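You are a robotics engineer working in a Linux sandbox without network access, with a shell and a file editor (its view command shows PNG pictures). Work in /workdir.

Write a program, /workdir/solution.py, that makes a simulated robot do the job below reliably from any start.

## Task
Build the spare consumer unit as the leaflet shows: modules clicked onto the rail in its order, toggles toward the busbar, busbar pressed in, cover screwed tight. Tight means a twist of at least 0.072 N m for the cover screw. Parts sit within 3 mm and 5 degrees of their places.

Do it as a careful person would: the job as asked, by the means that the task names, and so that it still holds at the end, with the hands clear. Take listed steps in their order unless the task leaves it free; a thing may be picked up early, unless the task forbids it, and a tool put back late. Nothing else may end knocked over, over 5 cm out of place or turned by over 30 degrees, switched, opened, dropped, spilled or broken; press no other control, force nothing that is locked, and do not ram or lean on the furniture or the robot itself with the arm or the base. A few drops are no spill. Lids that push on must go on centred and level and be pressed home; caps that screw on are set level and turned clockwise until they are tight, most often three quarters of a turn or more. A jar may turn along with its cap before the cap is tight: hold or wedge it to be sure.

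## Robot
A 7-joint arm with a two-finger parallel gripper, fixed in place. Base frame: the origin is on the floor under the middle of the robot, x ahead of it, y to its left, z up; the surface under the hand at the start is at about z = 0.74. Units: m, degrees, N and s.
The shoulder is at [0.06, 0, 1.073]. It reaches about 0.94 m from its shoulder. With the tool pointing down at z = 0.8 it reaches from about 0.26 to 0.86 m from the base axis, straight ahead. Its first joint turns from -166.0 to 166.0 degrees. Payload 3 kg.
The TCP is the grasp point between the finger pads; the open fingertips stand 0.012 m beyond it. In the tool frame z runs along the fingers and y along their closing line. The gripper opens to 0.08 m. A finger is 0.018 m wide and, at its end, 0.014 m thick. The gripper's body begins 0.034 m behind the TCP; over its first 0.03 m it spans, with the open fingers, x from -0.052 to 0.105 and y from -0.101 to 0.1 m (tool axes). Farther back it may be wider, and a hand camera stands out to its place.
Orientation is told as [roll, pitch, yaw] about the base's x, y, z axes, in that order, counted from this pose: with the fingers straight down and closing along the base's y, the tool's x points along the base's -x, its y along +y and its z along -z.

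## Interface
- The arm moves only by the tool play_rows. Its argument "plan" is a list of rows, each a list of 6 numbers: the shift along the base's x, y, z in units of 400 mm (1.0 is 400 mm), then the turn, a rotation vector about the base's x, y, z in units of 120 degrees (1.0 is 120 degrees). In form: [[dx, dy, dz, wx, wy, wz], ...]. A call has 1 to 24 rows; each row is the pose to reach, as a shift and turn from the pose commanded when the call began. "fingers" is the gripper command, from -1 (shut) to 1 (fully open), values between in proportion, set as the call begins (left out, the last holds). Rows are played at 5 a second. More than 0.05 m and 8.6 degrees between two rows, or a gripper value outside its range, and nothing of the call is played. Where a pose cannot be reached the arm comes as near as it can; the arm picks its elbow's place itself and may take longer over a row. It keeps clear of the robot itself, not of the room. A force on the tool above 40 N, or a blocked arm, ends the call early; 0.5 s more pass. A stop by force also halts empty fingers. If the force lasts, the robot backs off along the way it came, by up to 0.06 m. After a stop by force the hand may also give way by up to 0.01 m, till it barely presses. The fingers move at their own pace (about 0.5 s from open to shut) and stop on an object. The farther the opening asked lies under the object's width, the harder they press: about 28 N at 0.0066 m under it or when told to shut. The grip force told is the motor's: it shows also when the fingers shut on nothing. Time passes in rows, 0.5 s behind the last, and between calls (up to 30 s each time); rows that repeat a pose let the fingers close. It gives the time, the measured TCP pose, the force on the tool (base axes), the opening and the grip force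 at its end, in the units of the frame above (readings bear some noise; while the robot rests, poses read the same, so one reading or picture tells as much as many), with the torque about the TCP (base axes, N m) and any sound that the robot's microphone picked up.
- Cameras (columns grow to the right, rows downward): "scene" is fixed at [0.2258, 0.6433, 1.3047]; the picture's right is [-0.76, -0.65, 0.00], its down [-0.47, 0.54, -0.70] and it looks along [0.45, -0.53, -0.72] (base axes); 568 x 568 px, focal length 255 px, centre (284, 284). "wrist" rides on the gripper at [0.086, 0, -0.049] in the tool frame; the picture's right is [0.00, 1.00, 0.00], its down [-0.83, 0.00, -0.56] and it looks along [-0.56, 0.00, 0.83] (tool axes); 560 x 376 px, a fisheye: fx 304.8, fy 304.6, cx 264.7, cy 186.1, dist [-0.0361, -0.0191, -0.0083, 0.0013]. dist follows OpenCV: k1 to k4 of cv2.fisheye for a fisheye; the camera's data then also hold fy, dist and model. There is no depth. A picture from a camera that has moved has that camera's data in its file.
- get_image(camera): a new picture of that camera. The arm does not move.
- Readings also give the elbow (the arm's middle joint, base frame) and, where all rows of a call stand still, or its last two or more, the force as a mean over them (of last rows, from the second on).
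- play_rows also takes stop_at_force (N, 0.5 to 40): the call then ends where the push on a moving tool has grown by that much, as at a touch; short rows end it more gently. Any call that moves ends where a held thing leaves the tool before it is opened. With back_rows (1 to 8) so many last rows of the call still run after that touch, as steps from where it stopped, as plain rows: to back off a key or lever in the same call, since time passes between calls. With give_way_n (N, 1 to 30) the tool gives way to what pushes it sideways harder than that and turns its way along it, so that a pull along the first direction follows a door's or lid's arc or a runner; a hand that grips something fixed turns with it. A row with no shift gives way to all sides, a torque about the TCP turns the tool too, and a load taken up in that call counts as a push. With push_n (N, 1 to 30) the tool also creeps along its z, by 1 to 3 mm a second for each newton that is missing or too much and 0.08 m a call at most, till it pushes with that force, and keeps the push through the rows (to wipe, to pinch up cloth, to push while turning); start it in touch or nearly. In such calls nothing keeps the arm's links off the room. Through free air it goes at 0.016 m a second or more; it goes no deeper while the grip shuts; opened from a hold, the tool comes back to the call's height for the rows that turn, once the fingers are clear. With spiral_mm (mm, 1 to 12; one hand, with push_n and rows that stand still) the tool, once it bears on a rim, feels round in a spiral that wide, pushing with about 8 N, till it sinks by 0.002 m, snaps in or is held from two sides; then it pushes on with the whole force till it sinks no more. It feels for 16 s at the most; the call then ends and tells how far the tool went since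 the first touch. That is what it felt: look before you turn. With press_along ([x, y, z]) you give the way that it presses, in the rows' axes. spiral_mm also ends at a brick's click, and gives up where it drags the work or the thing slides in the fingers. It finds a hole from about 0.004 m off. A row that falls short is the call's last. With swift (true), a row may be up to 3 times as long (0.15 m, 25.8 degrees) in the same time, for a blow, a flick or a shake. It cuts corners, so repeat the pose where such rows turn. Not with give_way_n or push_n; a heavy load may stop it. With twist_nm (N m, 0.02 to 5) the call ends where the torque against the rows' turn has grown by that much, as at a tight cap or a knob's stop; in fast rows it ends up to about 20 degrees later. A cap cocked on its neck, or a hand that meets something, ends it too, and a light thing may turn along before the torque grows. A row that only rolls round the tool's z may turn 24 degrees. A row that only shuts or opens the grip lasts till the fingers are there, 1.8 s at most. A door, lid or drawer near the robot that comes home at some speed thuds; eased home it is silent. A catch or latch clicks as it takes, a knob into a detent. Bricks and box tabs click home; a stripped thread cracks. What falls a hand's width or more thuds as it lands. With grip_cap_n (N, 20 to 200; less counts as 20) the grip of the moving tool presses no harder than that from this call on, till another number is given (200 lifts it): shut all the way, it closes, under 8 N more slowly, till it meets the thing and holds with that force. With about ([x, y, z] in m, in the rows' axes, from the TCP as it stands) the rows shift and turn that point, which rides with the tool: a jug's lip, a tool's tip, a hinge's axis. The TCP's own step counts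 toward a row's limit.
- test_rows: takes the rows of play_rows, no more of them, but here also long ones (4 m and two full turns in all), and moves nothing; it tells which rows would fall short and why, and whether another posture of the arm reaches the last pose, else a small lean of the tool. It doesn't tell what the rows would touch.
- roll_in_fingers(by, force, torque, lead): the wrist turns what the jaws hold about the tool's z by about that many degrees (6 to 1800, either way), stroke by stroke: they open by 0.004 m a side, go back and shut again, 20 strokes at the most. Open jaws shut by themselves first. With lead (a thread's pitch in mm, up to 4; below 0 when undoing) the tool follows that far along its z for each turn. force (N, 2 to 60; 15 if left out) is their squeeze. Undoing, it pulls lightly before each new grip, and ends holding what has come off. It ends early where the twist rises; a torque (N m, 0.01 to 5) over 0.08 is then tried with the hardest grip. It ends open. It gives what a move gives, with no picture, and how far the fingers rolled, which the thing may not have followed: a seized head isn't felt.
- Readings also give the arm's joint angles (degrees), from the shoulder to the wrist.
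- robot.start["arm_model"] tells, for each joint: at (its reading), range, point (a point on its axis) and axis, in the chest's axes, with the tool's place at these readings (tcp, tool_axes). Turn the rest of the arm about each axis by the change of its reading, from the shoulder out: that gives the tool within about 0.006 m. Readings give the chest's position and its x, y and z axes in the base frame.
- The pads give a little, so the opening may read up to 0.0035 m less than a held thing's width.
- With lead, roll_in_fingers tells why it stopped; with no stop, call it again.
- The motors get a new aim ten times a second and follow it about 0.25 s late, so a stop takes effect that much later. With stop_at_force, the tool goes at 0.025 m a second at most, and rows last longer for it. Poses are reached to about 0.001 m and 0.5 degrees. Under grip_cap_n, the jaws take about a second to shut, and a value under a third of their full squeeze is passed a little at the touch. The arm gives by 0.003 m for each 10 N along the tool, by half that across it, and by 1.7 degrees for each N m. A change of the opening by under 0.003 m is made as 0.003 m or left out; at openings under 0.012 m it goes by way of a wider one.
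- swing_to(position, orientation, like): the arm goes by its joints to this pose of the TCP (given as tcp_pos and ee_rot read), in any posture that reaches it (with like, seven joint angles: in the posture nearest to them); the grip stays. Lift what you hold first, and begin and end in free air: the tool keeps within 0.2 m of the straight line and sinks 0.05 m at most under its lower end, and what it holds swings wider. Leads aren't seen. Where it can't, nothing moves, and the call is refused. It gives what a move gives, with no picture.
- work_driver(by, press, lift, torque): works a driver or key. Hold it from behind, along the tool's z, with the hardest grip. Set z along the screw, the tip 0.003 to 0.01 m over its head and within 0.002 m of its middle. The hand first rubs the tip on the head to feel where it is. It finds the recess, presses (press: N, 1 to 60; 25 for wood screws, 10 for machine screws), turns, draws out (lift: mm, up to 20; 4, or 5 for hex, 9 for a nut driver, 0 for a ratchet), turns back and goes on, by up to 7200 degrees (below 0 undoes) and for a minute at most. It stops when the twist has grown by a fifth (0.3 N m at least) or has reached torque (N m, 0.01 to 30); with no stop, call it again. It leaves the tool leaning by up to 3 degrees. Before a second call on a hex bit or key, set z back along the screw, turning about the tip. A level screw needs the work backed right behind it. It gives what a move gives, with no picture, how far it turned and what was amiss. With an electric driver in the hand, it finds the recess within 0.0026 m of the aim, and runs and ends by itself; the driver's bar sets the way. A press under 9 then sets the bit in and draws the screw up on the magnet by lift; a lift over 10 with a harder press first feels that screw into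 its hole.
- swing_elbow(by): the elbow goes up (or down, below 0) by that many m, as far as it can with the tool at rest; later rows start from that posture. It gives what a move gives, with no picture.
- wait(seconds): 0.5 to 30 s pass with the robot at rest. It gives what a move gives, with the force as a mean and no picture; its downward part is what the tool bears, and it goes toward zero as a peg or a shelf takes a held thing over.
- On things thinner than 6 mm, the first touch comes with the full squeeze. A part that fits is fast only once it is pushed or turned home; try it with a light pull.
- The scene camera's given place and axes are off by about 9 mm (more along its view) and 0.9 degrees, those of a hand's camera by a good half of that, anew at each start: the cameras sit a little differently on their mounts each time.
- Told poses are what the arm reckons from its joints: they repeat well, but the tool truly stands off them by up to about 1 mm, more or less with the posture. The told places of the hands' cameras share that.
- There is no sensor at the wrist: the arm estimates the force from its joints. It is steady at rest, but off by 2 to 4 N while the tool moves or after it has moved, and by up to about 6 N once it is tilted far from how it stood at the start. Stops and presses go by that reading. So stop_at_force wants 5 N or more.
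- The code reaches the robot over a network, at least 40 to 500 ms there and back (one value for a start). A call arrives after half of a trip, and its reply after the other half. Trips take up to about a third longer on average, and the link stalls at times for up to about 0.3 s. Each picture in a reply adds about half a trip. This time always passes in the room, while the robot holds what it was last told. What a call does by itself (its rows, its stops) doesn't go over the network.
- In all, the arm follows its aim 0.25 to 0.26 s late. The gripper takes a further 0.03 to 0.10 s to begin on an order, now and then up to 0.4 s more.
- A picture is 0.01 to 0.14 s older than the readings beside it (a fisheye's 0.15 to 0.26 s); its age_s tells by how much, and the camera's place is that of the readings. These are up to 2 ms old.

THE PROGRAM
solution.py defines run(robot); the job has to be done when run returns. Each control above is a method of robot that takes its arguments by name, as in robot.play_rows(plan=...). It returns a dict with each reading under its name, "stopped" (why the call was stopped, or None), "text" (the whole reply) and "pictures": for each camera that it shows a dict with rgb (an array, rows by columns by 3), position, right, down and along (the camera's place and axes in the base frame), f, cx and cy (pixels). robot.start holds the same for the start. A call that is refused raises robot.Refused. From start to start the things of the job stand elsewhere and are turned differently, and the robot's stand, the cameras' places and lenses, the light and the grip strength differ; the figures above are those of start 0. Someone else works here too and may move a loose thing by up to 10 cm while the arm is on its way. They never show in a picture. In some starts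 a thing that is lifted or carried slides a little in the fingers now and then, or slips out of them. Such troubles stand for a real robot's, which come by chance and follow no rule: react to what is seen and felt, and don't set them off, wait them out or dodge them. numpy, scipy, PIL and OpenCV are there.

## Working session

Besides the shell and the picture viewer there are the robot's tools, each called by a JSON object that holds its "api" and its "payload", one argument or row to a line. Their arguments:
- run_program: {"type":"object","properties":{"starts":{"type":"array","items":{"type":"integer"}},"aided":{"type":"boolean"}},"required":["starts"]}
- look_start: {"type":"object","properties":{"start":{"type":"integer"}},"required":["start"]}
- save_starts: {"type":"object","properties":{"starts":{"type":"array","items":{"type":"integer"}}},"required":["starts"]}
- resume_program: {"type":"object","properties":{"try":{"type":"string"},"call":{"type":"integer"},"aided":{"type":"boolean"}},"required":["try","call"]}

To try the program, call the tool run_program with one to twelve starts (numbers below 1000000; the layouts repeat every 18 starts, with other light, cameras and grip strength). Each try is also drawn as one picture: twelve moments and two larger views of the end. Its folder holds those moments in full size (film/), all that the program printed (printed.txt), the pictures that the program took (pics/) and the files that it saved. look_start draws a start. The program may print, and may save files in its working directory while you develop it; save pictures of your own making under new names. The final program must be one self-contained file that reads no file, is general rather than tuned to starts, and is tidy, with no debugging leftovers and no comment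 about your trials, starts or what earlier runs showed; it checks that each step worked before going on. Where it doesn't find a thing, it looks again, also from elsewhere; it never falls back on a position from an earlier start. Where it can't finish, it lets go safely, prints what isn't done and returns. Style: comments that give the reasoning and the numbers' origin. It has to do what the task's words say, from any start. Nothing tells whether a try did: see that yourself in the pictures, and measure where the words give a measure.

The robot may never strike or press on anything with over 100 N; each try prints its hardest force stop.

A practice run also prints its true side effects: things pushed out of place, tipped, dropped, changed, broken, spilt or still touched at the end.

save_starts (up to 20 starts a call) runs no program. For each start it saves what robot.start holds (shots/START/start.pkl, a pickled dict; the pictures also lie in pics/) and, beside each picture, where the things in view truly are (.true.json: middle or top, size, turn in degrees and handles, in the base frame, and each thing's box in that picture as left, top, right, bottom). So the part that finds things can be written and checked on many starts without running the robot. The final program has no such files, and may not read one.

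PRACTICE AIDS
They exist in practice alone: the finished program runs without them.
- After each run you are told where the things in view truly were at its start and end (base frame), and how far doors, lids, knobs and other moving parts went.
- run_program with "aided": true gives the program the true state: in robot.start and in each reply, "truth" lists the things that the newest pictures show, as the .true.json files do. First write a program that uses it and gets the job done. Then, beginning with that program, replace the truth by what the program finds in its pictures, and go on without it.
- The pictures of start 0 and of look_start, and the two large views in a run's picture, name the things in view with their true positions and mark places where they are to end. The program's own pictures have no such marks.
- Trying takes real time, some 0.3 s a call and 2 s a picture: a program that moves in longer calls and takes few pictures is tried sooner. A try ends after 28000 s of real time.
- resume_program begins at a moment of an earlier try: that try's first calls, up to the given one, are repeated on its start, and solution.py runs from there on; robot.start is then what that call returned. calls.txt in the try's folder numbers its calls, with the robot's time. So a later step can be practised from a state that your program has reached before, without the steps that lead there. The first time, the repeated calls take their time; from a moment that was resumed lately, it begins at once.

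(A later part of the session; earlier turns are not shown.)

{"api": "run_program", "payload": {
  "starts": [38,44,47,53,55,57,60]
}}

```text
start 38: the program ran to its end; ended at 1354 s after 850 calls; force stops 0; side effects: none; picture: runs/036_start38/film.png
truly, at the start (base frame, m): front cover middle [0.563, 0.297, 0.778], turned -45.0 degrees; main switch middle [0.179, 0.688, 0.79], turned -45.0 degrees; safety switch middle [0.129, 0.738, 0.79], turned -45.0 degrees; forty amp breaker middle [0.062, 0.621, 0.79], turned -45.0 degrees; thirty-two amp breaker middle [0.228, 0.639, 0.79], turned -45.0 degrees; sixteen amp breaker middle [-0.001, 0.684, 0.79], turned -45.0 degrees; sixteen amp breaker middle [0.133, 0.55, 0.79], turned -45.0 degrees; six amp breaker middle [0.098, 0.585, 0.79], turned -45.0 degrees; six amp breaker middle [0.087, 0.78, 0.79], turned -45.0 degrees; blank module middle [0.03, 0.653, 0.786], turned -45.0 degrees; busbar middle [0.013, 0.546, 0.753], turned -45.0 degrees; cover screw middle [0.448, 0.164, 0.755], turned -158.0 degrees; consumer unit base middle [0.352, 0.494, 0.787], turned -45.0 degrees; consumer unit board middle [0.317, 0.458, 0.754], turned -45.0 degrees; consumer unit leaflet middle [0.528, 0.643, 0.873], turned -47.0 degrees; cross screwdriver middle [0.479, 0.204, 0.767], turned -45.0 degrees
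truly, at the end (base frame, m): front cover middle [0.563, 0.297, 0.778], turned -45.0 degrees; main switch middle [0.409, 0.437, 0.797], turned -45.0 degrees; safety switch middle [0.384, 0.462, 0.797], turned -46.0 degrees; forty amp breaker middle [0.365, 0.481, 0.797], turned -45.0 degrees; thirty-two amp breaker middle [0.352, 0.494, 0.797], turned -45.0 degrees; sixteen amp breaker middle [0.326, 0.519, 0.797], turned -45.0 degrees; sixteen amp breaker middle [0.339, 0.507, 0.797], turned -45.0 degrees; six amp breaker middle [0.314, 0.532, 0.797], turned -45.0 degrees; six amp breaker middle [0.301, 0.545, 0.797], turned -45.0 degrees; blank module middle [0.288, 0.558, 0.793], turned -45.0 degrees; busbar middle [0.013, 0.546, 0.753], turned -45.0 degrees; cover screw middle [0.175, 0.459, 0.755], turned -167.0 degrees; white and blue tile middle [0.011, 0.548, 0.557], turned 46.0 degrees; white and blue tile middle [0.067, 0.491, 0.557], turned -135.0 degrees; plain green tile middle [-0.046, 0.605, 0.557], turned -48.0 degrees; consumer unit board middle [0.317, 0.458, 0.754], turned -45.0 degrees
truly, parts that move: bench leaf turns from 0 (shut) to 90 (open) degrees: -0 at the start, -0 to -0 on the way, -0 at the end
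clock 1352 cpu 215 heard {'snap': 9, 'pop': 0}
Gave up: the busbar can't be brought into a good grip.
Not done: busbar not mounted, cover not mounted, cover screw not mounted, cover screw not mounted.

start 44: the program ran to its end; ended at 1596 s after 1148 calls; force stops 0; side effects: none; picture: runs/036_start44/film.png
truly, at the start (base frame, m): front cover middle [0.563, 0.368, 0.778], turned -45.0 degrees; main switch middle [0.164, 0.731, 0.77], turned -19.0 degrees; safety switch middle [0.15, 0.849, 0.77], turned 121.0 degrees; forty amp breaker middle [0.062, 0.692, 0.79], turned -45.0 degrees; thirty-two amp breaker middle [0.229, 0.709, 0.79], turned -45.0 degrees; sixteen amp breaker middle [-0.001, 0.755, 0.79], turned -45.0 degrees; sixteen amp breaker middle [0.133, 0.621, 0.79], turned -45.0 degrees; six amp breaker middle [0.098, 0.656, 0.79], turned -45.0 degrees; six amp breaker middle [0.087, 0.851, 0.79], turned -45.0 degrees; blank module middle [0.031, 0.723, 0.786], turned -45.0 degrees; busbar middle [0.171, 0.451, 0.753], turned 118.0 degrees; cover screw middle [0.344, 0.379, 0.755], turned -121.0 degrees; cross screwdriver middle [0.479, 0.274, 0.767], turned -45.0 degrees
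truly, at the end (base frame, m): front cover middle [0.349, 0.559, 0.814], turned -47.0 degrees; main switch middle [0.404, 0.499, 0.797], turned -48.0 degrees; safety switch middle [0.38, 0.526, 0.797], turned -48.0 degrees; forty amp breaker middle [0.362, 0.546, 0.797], turned -48.0 degrees; thirty-two amp breaker middle [0.349, 0.559, 0.797], turned -47.0 degrees; sixteen amp breaker middle [0.325, 0.586, 0.797], turned -48.0 degrees; sixteen amp breaker middle [0.337, 0.572, 0.797], turned -48.0 degrees; six amp breaker middle [0.313, 0.599, 0.796], turned -48.0 degrees; six amp breaker middle [0.301, 0.612, 0.797], turned -48.0 degrees; blank module middle [0.289, 0.625, 0.793], turned -48.0 degrees; cover screw middle [0.431, 0.476, 0.833], turned -116.0 degrees; consumer unit base middle [0.349, 0.559, 0.787], turned -47.0 degrees; consumer unit board middle [0.317, 0.529, 0.754], turned -45.0 degrees; cross screwdriver middle [0.479, 0.274, 0.767], turned -45.0 degrees; consumer unit leaflet middle [0.539, 0.705, 0.873], turned -39.0 degrees
truly, parts that move: bench leaf turns from 0 (shut) to 90 (open) degrees: -0 at the start, -0 to -0 on the way, -0 at the end
clock 1580 cpu 191 heard {'snap': 11, 'pop': 1}
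Gave up: the screw doesn't find its hole.
Not done: cover screw not mounted, cover screw not tight.

start 47: the program ran to its end; ended at 2681 s after 1720 calls; force stops 0; side effects: none; picture: runs/036_start47/film.png
truly, at the start (base frame, m): front cover middle [0.598, 0.332, 0.778], turned -45.0 degrees; main switch middle [0.262, 0.763, 0.77], turned 51.0 degrees; safety switch middle [0.171, 0.727, 0.77], turned 51.0 degrees; forty amp breaker middle [0.098, 0.656, 0.79], turned -45.0 degrees; thirty-two amp breaker middle [0.264, 0.674, 0.79], turned -45.0 degrees; sixteen amp breaker middle [0.034, 0.72, 0.79], turned -45.0 degrees; sixteen amp breaker middle [0.168, 0.585, 0.79], turned -45.0 degrees; six amp breaker middle [0.133, 0.621, 0.79], turned -45.0 degrees; six amp breaker middle [0.123, 0.815, 0.79], turned -45.0 degrees; blank module middle [0.066, 0.688, 0.786], turned -45.0 degrees; busbar middle [0.314, 0.309, 0.754], turned -14.0 degrees; cover screw middle [0.236, 0.433, 0.755], turned 168.0 degrees; consumer unit board middle [0.352, 0.493, 0.754], turned -45.0 degrees; consumer unit base middle [0.388, 0.529, 0.787], turned -45.0 degrees; cross screwdriver middle [0.515, 0.239, 0.767], turned -45.0 degrees
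truly, at the end (base frame, m): front cover middle [0.388, 0.53, 0.814], turned -45.0 degrees; main switch middle [0.445, 0.473, 0.797], turned -45.0 degrees; safety switch middle [0.42, 0.498, 0.797], turned -45.0 degrees; forty amp breaker middle [0.401, 0.517, 0.797], turned -45.0 degrees; thirty-two amp breaker middle [0.388, 0.53, 0.797], turned -45.0 degrees; sixteen amp breaker middle [0.363, 0.555, 0.797], turned -45.0 degrees; sixteen amp breaker middle [0.375, 0.543, 0.797], turned -45.0 degrees; six amp breaker middle [0.35, 0.568, 0.797], turned -45.0 degrees; six amp breaker middle [0.337, 0.581, 0.797], turned -45.0 degrees; blank module middle [0.325, 0.594, 0.792], turned -45.0 degrees; cover screw middle [0.468, 0.45, 0.819], turned 10.0 degrees; cross screwdriver middle [0.519, 0.239, 0.767], turned -46.0 degrees; consumer unit board middle [0.353, 0.494, 0.754], turned -45.0 degrees; consumer unit base middle [0.388, 0.53, 0.787], turned -45.0 degrees; consumer unit leaflet middle [0.578, 0.656, 0.873], turned -43.0 degrees
truly, parts that move: bench leaf turns from 0 (shut) to 90 (open) degrees: -0 at the start, -0 to -0 on the way, -0 at the end
clock 2680 cpu 195 heard {'snap': 10, 'pop': 0}
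The unit is built and both screws are tight.

start 53: the program ran to its end; ended at 1993 s after 1369 calls; force stops 0; side effects: none; picture: runs/036_start53/film.png
truly, at the start (base frame, m): front cover middle [0.775, 0.297, 0.778], turned -45.0 degrees; main switch middle [0.391, 0.688, 0.79], turned -45.0 degrees; safety switch middle [0.383, 0.769, 0.77], turned 78.0 degrees; forty amp breaker middle [0.274, 0.621, 0.79], turned -45.0 degrees; thirty-two amp breaker middle [0.441, 0.639, 0.79], turned -45.0 degrees; sixteen amp breaker middle [0.211, 0.684, 0.79], turned -45.0 degrees; sixteen amp breaker middle [0.345, 0.55, 0.79], turned -45.0 degrees; six amp breaker middle [0.31, 0.585, 0.79], turned -45.0 degrees; six amp breaker middle [0.299, 0.78, 0.79], turned -45.0 degrees; blank module middle [0.243, 0.653, 0.786], turned -45.0 degrees; busbar middle [0.358, 0.435, 0.756], turned 144.0 degrees; cover screw middle [0.545, 0.379, 0.756], turned 135.0 degrees; consumer unit board middle [0.529, 0.458, 0.754], turned -45.0 degrees; consumer unit base middle [0.564, 0.494, 0.787], turned -45.0 degrees; cross screwdriver middle [0.692, 0.204, 0.767], turned -45.0 degrees
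truly, at the end (base frame, m): front cover middle [0.566, 0.495, 0.814], turned -45.0 degrees; main switch middle [0.622, 0.437, 0.797], turned -45.0 degrees; safety switch middle [0.597, 0.463, 0.796], turned -45.0 degrees; forty amp breaker middle [0.578, 0.482, 0.797], turned -46.0 degrees; thirty-two amp breaker middle [0.565, 0.495, 0.797], turned -45.0 degrees; sixteen amp breaker middle [0.54, 0.52, 0.797], turned -45.0 degrees; sixteen amp breaker middle [0.552, 0.507, 0.797], turned -45.0 degrees; six amp breaker middle [0.527, 0.533, 0.797], turned -45.0 degrees; six amp breaker middle [0.514, 0.546, 0.797], turned -45.0 degrees; blank module middle [0.501, 0.558, 0.793], turned -45.0 degrees; cover screw middle [0.645, 0.415, 0.819], turned -94.0 degrees; cross screwdriver middle [0.695, 0.205, 0.767], turned -46.0 degrees; consumer unit board middle [0.529, 0.459, 0.754], turned -45.0 degrees; consumer unit base middle [0.565, 0.495, 0.787], turned -45.0 degrees
clock 1992 cpu 146 heard {'snap': 11, 'pop': 1}
The unit is built and both screws are tight.

start 55: the program ran to its end; ended at 1740 s after 1157 calls; force stops 0; side effects: none; picture: runs/036_start55/film.png
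truly, at the start (base frame, m): front cover middle [0.563, 0.368, 0.778], turned -45.0 degrees; main switch middle [0.179, 0.759, 0.79], turned -45.0 degrees; safety switch middle [0.13, 0.808, 0.79], turned -45.0 degrees; forty amp breaker middle [0.062, 0.692, 0.79], turned -45.0 degrees; thirty-two amp breaker middle [0.229, 0.709, 0.79], turned -45.0 degrees; sixteen amp breaker middle [-0.001, 0.755, 0.79], turned -45.0 degrees; sixteen amp breaker middle [0.133, 0.621, 0.79], turned -45.0 degrees; six amp breaker middle [0.098, 0.656, 0.79], turned -45.0 degrees; six amp breaker middle [0.087, 0.851, 0.79], turned -45.0 degrees; blank module middle [0.239, 0.807, 0.761], turned 48.0 degrees; busbar middle [0.315, 0.393, 0.756], turned 17.0 degrees; cover screw middle [0.17, 0.557, 0.756], turned -129.0 degrees; consumer unit board middle [0.317, 0.529, 0.754], turned -45.0 degrees; consumer unit base middle [0.352, 0.564, 0.787], turned -45.0 degrees
truly, at the end (base frame, m): front cover middle [0.352, 0.564, 0.814], turned -45.0 degrees; main switch middle [0.409, 0.507, 0.797], turned -45.0 degrees; safety switch middle [0.384, 0.533, 0.797], turned -45.0 degrees; forty amp breaker middle [0.365, 0.552, 0.796], turned -45.0 degrees; thirty-two amp breaker middle [0.352, 0.565, 0.797], turned -45.0 degrees; sixteen amp breaker middle [0.327, 0.59, 0.797], turned -45.0 degrees; sixteen amp breaker middle [0.339, 0.577, 0.797], turned -45.0 degrees; six amp breaker middle [0.314, 0.603, 0.797], turned -45.0 degrees; six amp breaker middle [0.301, 0.615, 0.796], turned -45.0 degrees; blank module middle [0.289, 0.628, 0.793], turned -45.0 degrees; cover screw middle [0.432, 0.485, 0.819], turned -149.0 degrees; cross screwdriver middle [0.483, 0.275, 0.767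], turned -46.0 degrees; consumer unit board middle [0.317, 0.529, 0.754], turned -45.0 degrees; consumer unit base middle [0.352, 0.565, 0.787], turned -45.0 degrees
truly, parts that move: bench leaf turns from 0 (shut) to 90 (open) degrees: -0 at the start, -0 to -0 on the way, -0 at the end
clock 1740 cpu 95 heard {'snap': 12, 'pop': 2}
The unit is built and both screws are tight.

start 57: the program ran to its end; ended at 1071 s after 549 calls; force stops 0; side effects: none; picture: runs/036_start57/film.png
truly, at the start (base frame, m): front cover middle [0.674, -0.136, 0.778], turned 167.0 degrees; main switch middle [0.687, 0.458, 0.77], turned -6.0 degrees; safety switch middle [0.613, 0.53, 0.79], turned -90.0 degrees; forty amp breaker middle [0.483, 0.495, 0.79], turned -90.0 degrees; thirty-two amp breaker middle [0.613, 0.39, 0.79], turned -90.0 degrees; sixteen amp breaker middle [0.483, 0.585, 0.79], turned -90.0 degrees; sixteen amp breaker middle [0.483, 0.395, 0.79], turned -90.0 degrees; six amp breaker middle [0.483, 0.445, 0.79], turned -90.0 degrees; six amp breaker middle [0.613, 0.59, 0.79], turned -90.0 degrees; blank module middle [0.407, 0.516, 0.761], turned 144.0 degrees; busbar middle [0.435, 0.29, 0.756], turned 66.0 degrees; cover screw middle [0.483, 0.143, 0.756], turned 19.0 degrees; cover screw middle [0.435, -0.127, 0.756], turned 139.0 degrees
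truly, at the end (base frame, m): front cover middle [0.674, -0.136, 0.778], turned 167.0 degrees; main switch middle [0.598, 0.119, 0.797], turned -90.0 degrees; safety switch middle [0.598, 0.155, 0.797], turned -90.0 degrees; forty amp breaker middle [0.598, 0.182, 0.797], turned -90.0 degrees; thirty-two amp breaker middle [0.598, 0.2, 0.797], turned -90.0 degrees; sixteen amp breaker middle [0.598, 0.236, 0.797], turned -90.0 degrees; sixteen amp breaker middle [0.598, 0.218, 0.797], turned -90.0 degrees; six amp breaker middle [0.598, 0.254, 0.797], turned -90.0 degrees; six amp breaker middle [0.598, 0.272, 0.796], turned -90.0 degrees; blank module middle [0.598, 0.29, 0.793], turned -90.0 degrees; busbar middle [0.459, 0.44, 0.756], turned 120.0 degrees; consumer unit board middle [0.548, 0.2, 0.754], turned -90.0 degrees; consumer unit base middle [0.598, 0.2, 0.787], turned -90.0 degrees
truly, parts that move: bench leaf turns from 0 (shut) to 90 (open) degrees: -0 at the start, -0 to -0 on the way, -0 at the end
clock 1038 cpu 324 heard {'snap': 9, 'pop': 0}
Gave up: there is no way to take the busbar.
Not done: busbar not mounted, cover not mounted, cover screw not mounted, cover screw not mounted.

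start 60: the program ran to its end; ended at 1008 s after 632 calls; force stops 0; side effects: none; picture: runs/036_start60/film.png
truly, at the start (base frame, m): front cover middle [0.374, -0.561, 0.778], turned -54.0 degrees; main switch middle [0.759, -0.108, 0.79], turned -135.0 degrees; safety switch middle [0.808, -0.058, 0.79], turned -135.0 degrees; forty amp breaker middle [0.692, 0.009, 0.79], turned -135.0 degrees; thirty-two amp breaker middle [0.709, -0.157, 0.79], turned -135.0 degrees; sixteen amp breaker middle [0.755, 0.072, 0.79], turned -135.0 degrees; sixteen amp breaker middle [0.621, -0.062, 0.79], turned -135.0 degrees; six amp breaker middle [0.656, -0.027, 0.79], turned -135.0 degrees; six amp breaker middle [0.851, -0.016, 0.79], turned -135.0 degrees; blank module middle [0.723, 0.041, 0.786], turned -135.0 degrees; busbar middle [0.543, -0.138, 0.756], turned 66.0 degrees; cover screw middle [0.501, -0.493, 0.749], turned -29.0 degrees; cover screw middle [0.235, -0.355, 0.755], turned 174.0 degrees; consumer unit board middle [0.529, -0.246, 0.754], turned -135.0 degrees; consumer unit base middle [0.564, -0.281, 0.787], turned -135.0 degrees; cross screwdriver middle [0.275, -0.409, 0.767], turned -135.0 degrees
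truly, at the end (base frame, m): front cover middle [0.375, -0.561, 0.778], turned -54.0 degrees; main switch middle [0.508, -0.338, 0.797], turned -135.0 degrees; safety switch middle [0.534, -0.313, 0.797], turned -135.0 degrees; forty amp breaker middle [0.553, -0.294, 0.797], turned -134.0 degrees; thirty-two amp breaker middle [0.565, -0.281, 0.797], turned -135.0 degrees; sixteen amp breaker middle [0.591, -0.256, 0.797], turned -135.0 degrees; sixteen amp breaker middle [0.578, -0.268, 0.797], turned -135.0 degrees; six amp breaker middle [0.604, -0.243, 0.797], turned -135.0 degrees; six amp breaker middle [0.616, -0.23, 0.797], turned -135.0 degrees; blank module middle [0.629, -0.217, 0.793], turned -135.0 degrees; busbar middle [0.679, 0.03, 0.756], turned 15.0 degrees; consumer unit board middle [0.53, -0.246, 0.754], turned -135.0 degrees; consumer unit base middle [0.565, -0.281, 0.787], turned -135.0 degrees
truly, parts that move: bench leaf turns from 0 (shut) to 90 (open) degrees: -0 at the start, -0 to -0 on the way, -0 at the end
clock 990 cpu 85 heard {'snap': 9, 'pop': 0}
Gave up: the arm fell 24 mm and 0 degrees short.
Not done: busbar not mounted, cover not mounted, cover screw not mounted, cover screw not mounted.
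```

```bash
cd /workdir; ls; wc -l src/*.py; ls runs | tail -12; cat lg
```

```text
build.sh
data
dev
lg
o
pics
runs
shots
solution.py
src
src_034
src_old1
start0
   315 src/a_geom.py
   192 src/b_arm.py
   250 src/c_sight.py
   380 src/d_find.py
   394 src/e_plan.py
   326 src/f_bench.py
   251 src/g_hand.py
   184 src/h_driver.py
   262 src/i_job.py
    11 src/j_run.py
  2565 total
035_start47
035_start53
035_start55
035_start57
035_start60
036_start38
036_start44
036_start47
036_start53
036_start55
036_start57
036_start60
#!/bin/bash
# lg RUN from to [exclude-regex]
grep -v -E "${4:-sighting|  measure}" /workdir/runs/$1/log.txt | sed 's/np.float64//g; s/ up\[-\?0.0, 0.99, 0.16\]//g; s/ up\[-\?0.0, -\?0.0, 1.0\]//g; s/cover screw/screw/; s/ (the readings are from after the stop); the commanded pose is now the measured one//' | awk -F'[[s]' -v a=$2 -v b=$3 '$2>=a && $2<=b' | cut -c1-${W:-170}
```

```bash
cd /workdir; cat src/e_plan.py
```

```text
# ---------------------------------------------------------------------------- room for the hand

class Relief:
    """The height of the highest thing over each square mm of the board frame. What is
    clear of it can also come straight down to there and leave straight up."""

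    CORNER, SIZE = np.array([-0.4, -0.75]), np.array([900, 1500])

    def __init__(self, things, frame):
        self.frame = frame
        heights = np.full(self.SIZE, BENCH, np.float32)
        boxes = [carry(inverse(frame) @ thing.pose, list(itertools.product(*hull)))
                 for thing in things for hull in thing.shape.slices]
        for corners in sorted(boxes, key=lambda c: c[:, 2].max()):
            footprint = cv2.convexHull(np.int32((corners[:, :2] - self.CORNER)[:, ::-1] / MM * 16))
            cv2.fillConvexPoly(heights, footprint, float(corners[:, 2].max()), shift=4)
        self.widened = {0: heights}
        self.holes = [carry(thing.pose, hole[[0, 1, 3]]) for thing in things for hole in thing.shape.holes]

    def widen(self, margin):
        if margin not in self.widened:
            self.widened[margin] = cv2.dilate(self.widened[0], disc(2 * margin + 1))
        return self.widened[margin]

    def under(self, points, margin=0):
        """The greatest height within a margin (mm) of each point of the board frame."""
        cells = np.clip((points[..., :2] - self.CORNER) / MM + 0.5, 0, self.SIZE - 1).astype(np.int32)
        return self.widen(margin)[cells[..., 0], cells[..., 1]]

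    def clearance(self, poses, points, margin):
        """For each pose: how high over all things a cloud of points stays that rides on it."""
        local = np.float32(inverse(self.frame) @ np.reshape(poses, (-1, 4, 4)))
        spots = np.float32(points) @ local[:, :3, :3].transpose(0, 2, 1) + local[:, None, :3, 3]
        return (spots[..., 2] - self.under(spots, margin)).min(1)


def swept(profile, ys, step):
    """Points round a profile in the tool's x and z, at each of the ys (mm)."""
    profile = np.array(profile, float)
    ring = np.vstack([np.linspace(a, b, int(np.ceil(np.linalg.norm(b - a) / step)), endpoint=False)
                      for a, b in zip(profile, np.roll(profile, -1, 0))])
    return np.array([(x, y, z) for x, z in ring for y in ys]) * MM


# The hand, from the task's figures: its tapered body, the camera's cube on its stalk, the
# box on the other side, and the wrist.
FINGERTIP = 12.3 * MM
HAND = np.vstack([
    swept([(-24, -34), (24, -34), (32, -70), (32, -104), (-32, -104), (-32, -70)], np.linspace(-101, 101, 27), 9),
    swept([(70, -52), (84, -43), (100, -52), (107, -64), (100, -85), (30, -105), (30, -85)], np.linspace(-21, 21, 6), 9),
    swept([(-53, -45), (-28, -45), (-28, -104), (-53, -104)], np.linspace(-21, 21, 6), 9),
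    swept([(-48, -104), (48, -104), (55, -260), (-55, -260)], np.linspace(-45, 45, 7), 16)])
FINGER = np.vstack([swept([(-9, 12.3), (9, 12.3), (9, -6), (-9, -6)], np.linspace(0, 14, 6), 3),
                    swept([(-10.5, -6), (10.5, -6), (10.5, -20), (-10.5, -20)], (0, 7, 14, 17, 20), 4),
                    swept([(-10.5, -20), (10.5, -20), (10.5, -36), (-10.5, -36)], (5, 12, 19, 23, 27), 4)])
# The forearm and the joints behind the wrist are taken as a row of balls.
BALL = 0.075 * unit(np.array(list(itertools.product((-1, -0.5, 0, 0.5, 1), (-1, -0.5, 0, 0.5, 1), (-1, -0.2)))))


def fingers(opening):
    one = FINGER + opening / 2 * Y
    return np.vstack([one, one * (1, -1, 1)])


def forearm_room(joints, relief, angles):
    """How high over all things the forearm stays in each posture. Near the wrist it bulges
    out to one side, along the sixth joint's axis."""
    _, axes, points = joints.forward(np.radians(angles))
    elbow, wrist = points[:, 3], points[:, 5]
    middles = [wrist + (elbow - wrist) * part + aside * axes[:, 5]
               for part, aside in ((0, 0), (0, 0.06), (0.2, 0.04), (0.4, 0))]
    balls = carry(inverse(relief.frame), np.stack(middles, 1))[:, :, None] + BALL
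    return (balls[..., 2] - relief.under(balls, 15)).min((1, 2))


def arm_ease(joints, relief, tools):
    """Joints.solve's ease, but -1 also where the forearm would meet something. In a hard pose
    the arm may well hold its elbow lower than the model does."""
    angles, ease = joints.solve(tools)
    return np.where(forearm_room(joints, relief, angles) > 0.04 * (ease <= HARD), ease, -1.0)


# ---------------------------------------------------------------------------- grips

# tool: the tool's pose in the part's frame; room: how far each finger stands off before it
# shuts; cost: how much less sure the grip is than the part's best one; mounts: whether the
# part can be put in its place with it; rough: whether it may turn any way in the pads.
Grip = collections.namedtuple("Grip", "tool width room cost mounts rough", defaults=[False])


def both_ways(at, down, closing, width, room, cost, mounts=False):
    """The two grips with the TCP at a point and the fingers along down (mm)."""
    return [Grip(pose(np.array(at) * MM, np.column_stack([np.cross(y, down), y, down])),
                 width * MM, room * MM, cost, mounts) for y in (closing, -closing)]


def sin_cos(degrees):
    return np.sin(np.radians(degrees)), np.cos(np.radians(degrees))


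def module_grips(shape):
    """A module is longer than the jaws open, so it is mostly taken by the ends of its nose.
    Leaning fingers turn a lying module upright, or reach a far one."""
    half = float(shape.high[1] / MM)
    grips = []
    for lean in (0, 12, 24, 35, 45, 55, 65, 75, 90):
        s, c = sin_cos(lean)
        height = 44.1 + 2 + 12.3 * c + 9 * s  # the finger's lowest corner clears the shoulder
        insets = [0] * (lean < 50) + [half] * (lean > 20) + [half - 8] * (lean > 20 and half > 12)
        for side, inset in itertools.product(BOTH if lean else (1,), insets):
            # The fingers are wider than a module, so they keep 2 mm away from its neighbour.
            grips += both_ways((0, -side * inset + 2 * (lean < 20), height), (0, side * s, -c), X, 44.8, 6,
                               0.3 * (inset == half), mounts=lean < 20)
    for lean in (0, -20, 20, -35, 35, -50, 50):  # by the nose's sides, to move it only
        s, c = sin_cos(lean)
        grips += both_ways((0, 0, 56), (s, 0, -c), Y, 2 * half, 5, 0.3)
    for side, lean in itertools.product(BOTH, (0, -20, 20)):  # lying, from notch to nose
        s, c = sin_cos(lean)
        grips += both_ways((4, -side * (half - 1), 36.6), (s, side * c, 0), Z, 62.8, 5, 0.5)
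    return grips


def busbar_grips():
    """By the ends of its tab. The fingers' end faces just clear the bar, and when they lean,
    the ground that it lies on; a lean of about 45 degrees brings it from lying to upright."""
    grips = []
    for lean, side in itertools.product((0, 15, 35, 40, 45, 50, 65, 78, 90), BOTH):
        s, c = sin_cos(lean)
        x = 3.5 - 9 * c if lean > 20 else 0
        z = 17.3 + (9 * s if x - 9 * c > -4.2 else (x + 4.2) * s / c)
        grips += both_ways((side * (x - 12.3 * s), 0, z + 12.3 * c), (side * s, 0, -c), Y, 27.8, 6, 0, mounts=lean < 55)
    # Lying, from its back to its prongs' tips, to move it only.
    for side, lean, y in itertools.product(BOTH, (0, -30, 30), (0, -27, 27, -45, 45)):
        s, c = sin_cos(lean)
        width = 16.8 if y else 25.8
        grips += both_ways((side * (3.5 - 12.3 * c - 9 * abs(s)), y - 12.3 * s, width / 2), (side * c, s, 0), Z,
                           width, 5, 1 + abs(y) / 40 + abs(lean) / 10)
    return grips


def cover_grips():
    return [grip for side, lean in itertools.product(BOTH, (0, -15, 15)) for s, c in [sin_cos(lean)]
            for grip in both_ways((46 * side, 0, 40.2 + 12.3 * c + 9 * abs(s)), (0, s, -c), X, 11.4, 8,
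                                  abs(lean) / 10, mounts=True)]


def screw_grips():
    """By the head, which comes 2.5 mm inside the fingers' ends and as far inside their
    corners, so that leaning fingers reach it on the ground. Leaning by 50 degrees there, the
    most that the hand allows, they have to lean by 31 degrees to hold it upright."""
    grips = both_ways((0, 0, 8.8), -Z, X, 8.4, 4, 0, mounts=True)
    for lean, x in itertools.product((31, 41, 56, 81, 106, 130, 155), (-6.2, 0, 6.2)):
        s, c = sin_cos(lean)
        grips += both_ways((0, x * c + 9.8 * s, -2 - x * s + 9.8 * c), (0, -s, -c), X, 8.4, 4,
                           0.5 * (lean > 31), mounts=lean < 45)
    return grips


def driver_grips():
    """By the handle, so near to its butt that this can swing in between the fingers; by the
    handle's neck or, at a pinch, by the shank to move it only."""
    places = ((178, 32.5, (57, 72, 87), 0), (135, 28.5, (60, 87, 115), 1), (116, 25.5, (60, 87, 115), 2),
              (92, 5.4, (87, 110), 6))
    return [grip for z, width, leans, cost in places for lean, room in itertools.product(leans, (6, 3))
            for s, c in [sin_cos(lean)] for up in [1 if width > 6 else 5]
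            for grip in both_ways((0, up * s, z + up * c), (0, -s, -c), X, width, room, cost + (room < 6), lean == 57)]


class Part(Thing):
    """A loose thing with its grips and its place in the unit (base's frame). It is the same
    again when turned about its z by any of spins."""

    def __init__(self, name, shape, place, grips, spins=(0,)):
        super().__init__(name, shape)
        self.place, self.grips, self.spins = place, grips, spins
        self.home = None  # where it lay when it was first taken
        self.mounted, self.tight = False, False
        self.failures = []  # the tool's poses at which something went wrong with it
        # True edge fits have merits from 0.33 up, false ones up to 0.15. A screw's silhouette
        # gives 0.75 or more, a stain on the bench up to 0.6.
        self.least_merit = 0.65 if shape is SCREW else 0.2

    def spun(self, where):
        return [where @ turn(Z, spin) for spin in self.spins]


Move = collections.namedtuple("Move", "part start grip goal final cost")


class Planner:
    """Finds the cheapest way to bring a part to its place, by one grip or by way of
    free places on the bench where it is put down and taken anew."""

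    def __init__(self, joints, part, others, frame):
        self.joints, self.part, self.others, self.frame = joints, part, others, frame
        self.relief = Relief(others, frame)

    def strain(self, tools):
        """What the arm's posture adds to the cost of each pose, and each failure there before."""
        parts = np.array_split(tools, 1 + len(tools) // 1000)
        ease = np.concatenate([arm_ease(self.joints, self.relief, part) for part in parts])
        costs = np.where(ease > 4, np.maximum(0, 20 - ease) ** 2 / 50 + 5 * (ease <= HARD), np.inf)
        for failed in self.part.failures:
            costs += 2 * (np.abs((tools - failed) * (1, 1, 1, 10)).max((1, 2)) < 0.15)  # 9 degrees, 15 mm
        return costs

    def costs(self, poses, grips=None):
        """For each of the part's poses and each grip: its cost, or infinity."""
        relief, grips = self.relief, grips or self.part.grips
        tools = np.reshape(poses, (-1, 1, 4, 4)) @ np.array([grip.tool for grip in grips])
        tilt = np.degrees(np.arccos(np.clip(-tools[..., 2, 2], -1, 1)))
        costs = np.where((tilt < 76) & (np.abs(tools[..., 2, 1]) < 0.4), (tilt / 50) ** 2, np.inf)
        for k, grip in enumerate(grips):
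            tips = fingers(grip.width + 2 * grip.room)
            # Cloud, margin beside it (mm) and under it, and the cost of having less.
            for cloud, beside, below, cost in ((tips, 1, 0.2 * MM, np.inf), (HAND, 5, 1.5 * MM, np.inf),
                                               (tips, 5, 0, 1), (HAND, 15, 6 * MM, 1)):
                live = np.flatnonzero(np.isfinite(costs[:, k]))
                costs[live, k] += np.where(relief.clearance(tools[live, k], cloud, beside) > below, 0, cost)
            costs[:, k] += grip.cost
        live = np.isfinite(costs)
        if live.any():
            costs[live] += self.strain(tools[live])
        return costs

    def free_places(self, keep_off=None, rests=None):
        """Resting poses on the roomiest flat spots of board and bench that the arm reaches
        well, away from a point that is to be cleared."""
        relief, shape = self.relief, self.part.shape
        spots = grid(0.6, 0.01)
        x0, x1, y0, y1 = BENCH_TOP
        inside = np.minimum.reduce([spots[:, 0] - x0, x1 - spots[:, 0], spots[:, 1] - y0, y1 - spots[:, 1]])
        reach = np.linalg.norm((carry(self.frame, spots) - self.joints.points[0])[:, :2], axis=1)
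        spots = spots[(inside > 0.05) & (reach > 0.33) & (reach < 0.74)]
        if keep_off is not None:
            spots = spots[np.linalg.norm((carry(self.frame, spots) - keep_off)[:, :2], axis=1) > 0.17]
        spots[:, 2] = ground_under(carry(self.frame, spots), self.frame)
        # Roomy is far from the things that stand high, and from any step.
        cells = np.int32((spots[:, :2] - relief.CORNER) / MM).T
        heights = relief.widen(0)
        to_high, to_step = (cv2.distanceTransform(np.uint8(free), cv2.DIST_L2, 3)[cells[0], cells[1]] for free in
                            (heights < 25 * MM, relief.widen(1) == heights))
        roominess = np.where(to_step > 14, np.minimum(to_high, 130) + 2 * np.minimum(to_step, 50), -1)
        places = []
        for _ in range(16):
            best = roominess.argmax()
            if roominess[best] < 0:
                break
            roominess[np.linalg.norm(spots - spots[best], axis=1) < 0.06] = -1
            for rotation, yaw in itertools.product(rests or shape.rests, range(0, 360, 30)):
                place = pose(spots[best]) @ turn(Z, yaw) @ lowered(shape, rotation)
                points = carry(place, shape.skin[::2])
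                level = spots[best, 2]
                if relief.under(points, 5).max() < level + MM and relief.under(points).min() > level - MM \
                        and points[:, 0].min() > x0 + 0.01 and np.abs(points[:, 1]).max() < y1 - 0.01:
                    places.append(self.frame @ place)
        return places

    def first_move(self, goals, stops=()):
        """The first move of the cheapest way to one of the goals, or None; without goals, it
        ends on one of the stops. Each putting down costs 3, each metre carried to it 2."""
        part = self.part
        starts, places = part.spun(part.pose), [*goals, *stops]
        taking = self.costs(starts)
        if not places or not np.isfinite(taking).any():
            return None
        costs = self.costs(places)
        costs[:len(goals), [not grip.mounts for grip in part.grips]] = np.inf
        away = np.array([np.linalg.norm(place[:3, 3] - starts[0][:3, 3]) for place in places])
        left = np.r_[np.zeros(len(goals)), np.full(len(stops), np.inf)]
        for _ in range(3):
            by_grip = (costs + left[:, None]).min(0)
            left = np.minimum(left, (costs + by_grip).min(1) + 3 + 2 * away)
        if not goals:  # where it is easily taken again
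            left = costs.min(1) + 2 * away
        total = taking.min(0) + costs + left[:, None]
        place, grip = np.unravel_index(total.argmin(), total.shape)
        if np.isfinite(total.min()):
            return Move(part, starts[taking[:, grip].argmin()], part.grips[grip], places[place],
                        bool(place < len(goals)), total.min())
        return None

    def hand_turns(self, step, pitches, rolls):
        """Orientations of the tool, and the cost of each one's lean."""
        angles = list(itertools.product(range(0, 360, step), pitches, rolls))
        return (np.array([self.frame @ tool_pose((0, 0, 0), yaw, pitch) @ turn(X, roll) for yaw, pitch, roll in angles]),
                np.abs(angles) @ (0, 1 / 30, 1 / 10))

    def screw_pinches(self):
        """(tool, opening, cost) with the fingers just over the ground and the head between them."""
        part = self.part
        tips, head = fingers(25 * MM), carry(part.pose, -2 * MM * Z)
        ground = self.frame[2, 3] + self.relief.under(carry(inverse(self.frame) @ part.pose, SCREW_RINGS)).min()
        ground = max(ground, carry(part.pose, SCREW_RINGS)[:, 2].min() - 2 * MM)
        for tool, cost in zip(*self.hand_turns(10, (0, -2, 2, -4, 4, -7, 7, -12, 12, -20, 20, -30, 30),
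                                               (0, -2.5, 2.5, -5, 5, -10, 10))):
            sunk = (tips @ tool[2, :3]).min()
            skew = abs(tool[:3, 1] @ part.pose[:3, 2])  # best held across or end to end
            for along in (0, -3, 3, -6, 6):
                at = part.middle + along * MM * tool[:3, 0]
                at = at + (ground + 0.5 * MM - sunk - at[2]) / tool[2, 2] * tool[:3, 2]
                x, _, z = np.abs((head - at) @ tool[:3, :3]) / MM
                if x < 10 and z < 12:
                    yield pose(at, tool[:3, :3]), 25, \
                        cost + 3 * skew * np.sqrt(1 - skew ** 2) + max(0, x - 5) / 2 + max(0, z - 9)

    def face_pinches(self):
        """(tool, opening, cost) with the pads within 35 degrees of two opposite faces."""
        part, shape = self.part, self.part.shape
        turns, costs = self.hand_turns(15, (0, -15, 15, -30, 30, -45, 45), (0, -8, 8, -16, 16))
        depths, cells = np.arange(1, 72) * MM, set()
        for point, normal in zip(shape.skin, shape.normals):
            width = depths[shape.distance(point - np.outer(depths, normal)) < 0].max(initial=MM)
            middle = point - normal * width / 2
            cell = (*np.round(middle / (5 * shape.step)), *np.round(np.abs(normal) * 2))
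            if width < 69 * MM and cell not in cells:
                cells.add(cell)
                skews = np.degrees(np.arccos(np.minimum(np.abs(turns[:, :3, 1] @ part.pose[:3, :3] @ normal), 1)))
                lever = np.linalg.norm(middle - shape.middle) / (25 * MM)
                for k, shallow, room in itertools.product(np.flatnonzero(skews < 35), (0, 1), (12, 24)):
                    at = carry(part.pose, middle) - 7 * MM * shallow * turns[k, :3, 2]
                    yield pose(at, turns[k, :3, :3]), min(80, 4 * round((width / MM + room) / 4)), \
                        costs[k] + skews[k] / 15 + lever + shallow

    def pinch(self):
        """For a part in a tight spot or an odd pose: a move to a free place with any pose of the
        hand that gets some of it between the pads, however it then turns in them. Or None."""
        part, screw = self.part, self.part.shape is SCREW
        options = list(self.screw_pinches() if screw else self.face_pinches())
        if not options:
            return None
        tools, openings, costs = map(np.array, zip(*options))
        relief = self.relief if screw else Relief([*self.others, part], self.frame)
        for body, beside, below, cost in ((False, 1, 0.2 * MM, np.inf), (True, 1, MM, np.inf), (False, 3, 0, 1),
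                                          (True, 3, 2 * MM, 2), (True, 6, 3 * MM, 1), (True, 12, 6 * MM, 1)):
            for opening in set(openings):
                live, cloud = np.flatnonzero(np.isfinite(costs) & (openings == opening)), fingers(opening * MM)
                for some in np.array_split(live, 1 + len(live) // 500):
                    costs[some] += np.where(relief.clearance(tools[some], HAND if body else cloud, beside) > below, 0, cost)
        best = np.argsort(costs)[:600]
        costs = costs[best] + self.strain(tools[best])
        if not np.isfinite(costs.min()):
            return None
        best = best[costs.argmin()]
        grip = Grip(inverse(part.pose) @ tools[best], (openings[best] - 6) * MM, 3 * MM, 0, False, rough=True)
        goal = self.landing(grip)
        return None if goal is None else Move(part, part.pose, grip, goal, False, 4 + costs.min())

    def landing(self, grip):
        """Where to let a pinched part go: on a free place, with the hand leant so that the part is
        near to a pose in which it rests, and will be easily taken from that."""
        shape, tips, options = self.part.shape, carry(grip.tool, fingers(grip.width + 2 * grip.room)), []
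        for pitch in range(-45, 46, 15):
            held = tool_pose((0, 0, 0), 0, pitch) @ inverse(pose(rotation=grip.tool[:3, :3]))
            tilts = [abs(held[2, 2] - rest[2, 2]) if shape.round else np.linalg.norm(held[2, :3] - rest[2, :3])
                     for rest in shape.rests]
            drop = max(0, -carry(lowered(shape, held), tips)[:, 2].min())
            options.append((2 * min(tilts) + 0.6 * tilts[0] + drop / (20 * MM) + abs(pitch) / 150, held, drop))
        _, held, drop = min(options, key=lambda option: option[0])
        places = np.reshape(self.free_places(self.part.middle, [held]), (-1, 4, 4))
        if not len(places):
            return None
        costs = self.costs(shift(z=drop + 2 * MM) @ places, [grip])[:, 0] + np.minimum(self.costs(places).min(1), 10) \
            + 4 * np.linalg.norm(places[:, :3, 3] - self.part.middle, axis=1)
        return shift(z=drop + 2 * MM) @ places[costs.argmin()]


def next_move(joints, part, goals, things, frame):
    """The next move that brings a part nearer to its goals: of the part itself, or else
    of one of the fewest loose neighbours without which there is room to take it."""
    def planner(mover, gone=()):
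        return Planner(joints, mover, [t for t in things if t is not mover and t not in gone], frame)

    def best(planner, pinching):
        direct = planner.first_move(goals)
        if direct and direct.cost < 3.5:  # no way by a stop costs less
            return direct
        move = planner.first_move(goals, planner.free_places(None if goals else part.middle))
        pinch = pinching and (not move or move.cost > 9) and planner.pinch()
        return pinch if pinch and (not move or pinch.cost + 3 < move.cost) else move

    near = sorted((t for t in things if t is not part and isinstance(t, Part) and not t.mounted),
                  key=lambda t: t.distance([part.middle])[0])[:5]
    groups = [gone for count in range(5) for gone in itertools.combinations(near, count)]
    # A pinch does a screw no harm. For the other parts it is the last resort.
    for pinching, gone in itertools.product((False, True)[part.shape is SCREW:], groups):
        move = best(planner(part, gone), pinching)
        if move and not gone:
            return move
        for mover in map(planner, gone if move else ()):
            move = mover.first_move((), mover.free_places(part.middle)) or pinching and mover.pinch()
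            if move:
                return move
    raise Trouble(f"there is no way to take the {part.name}")
```

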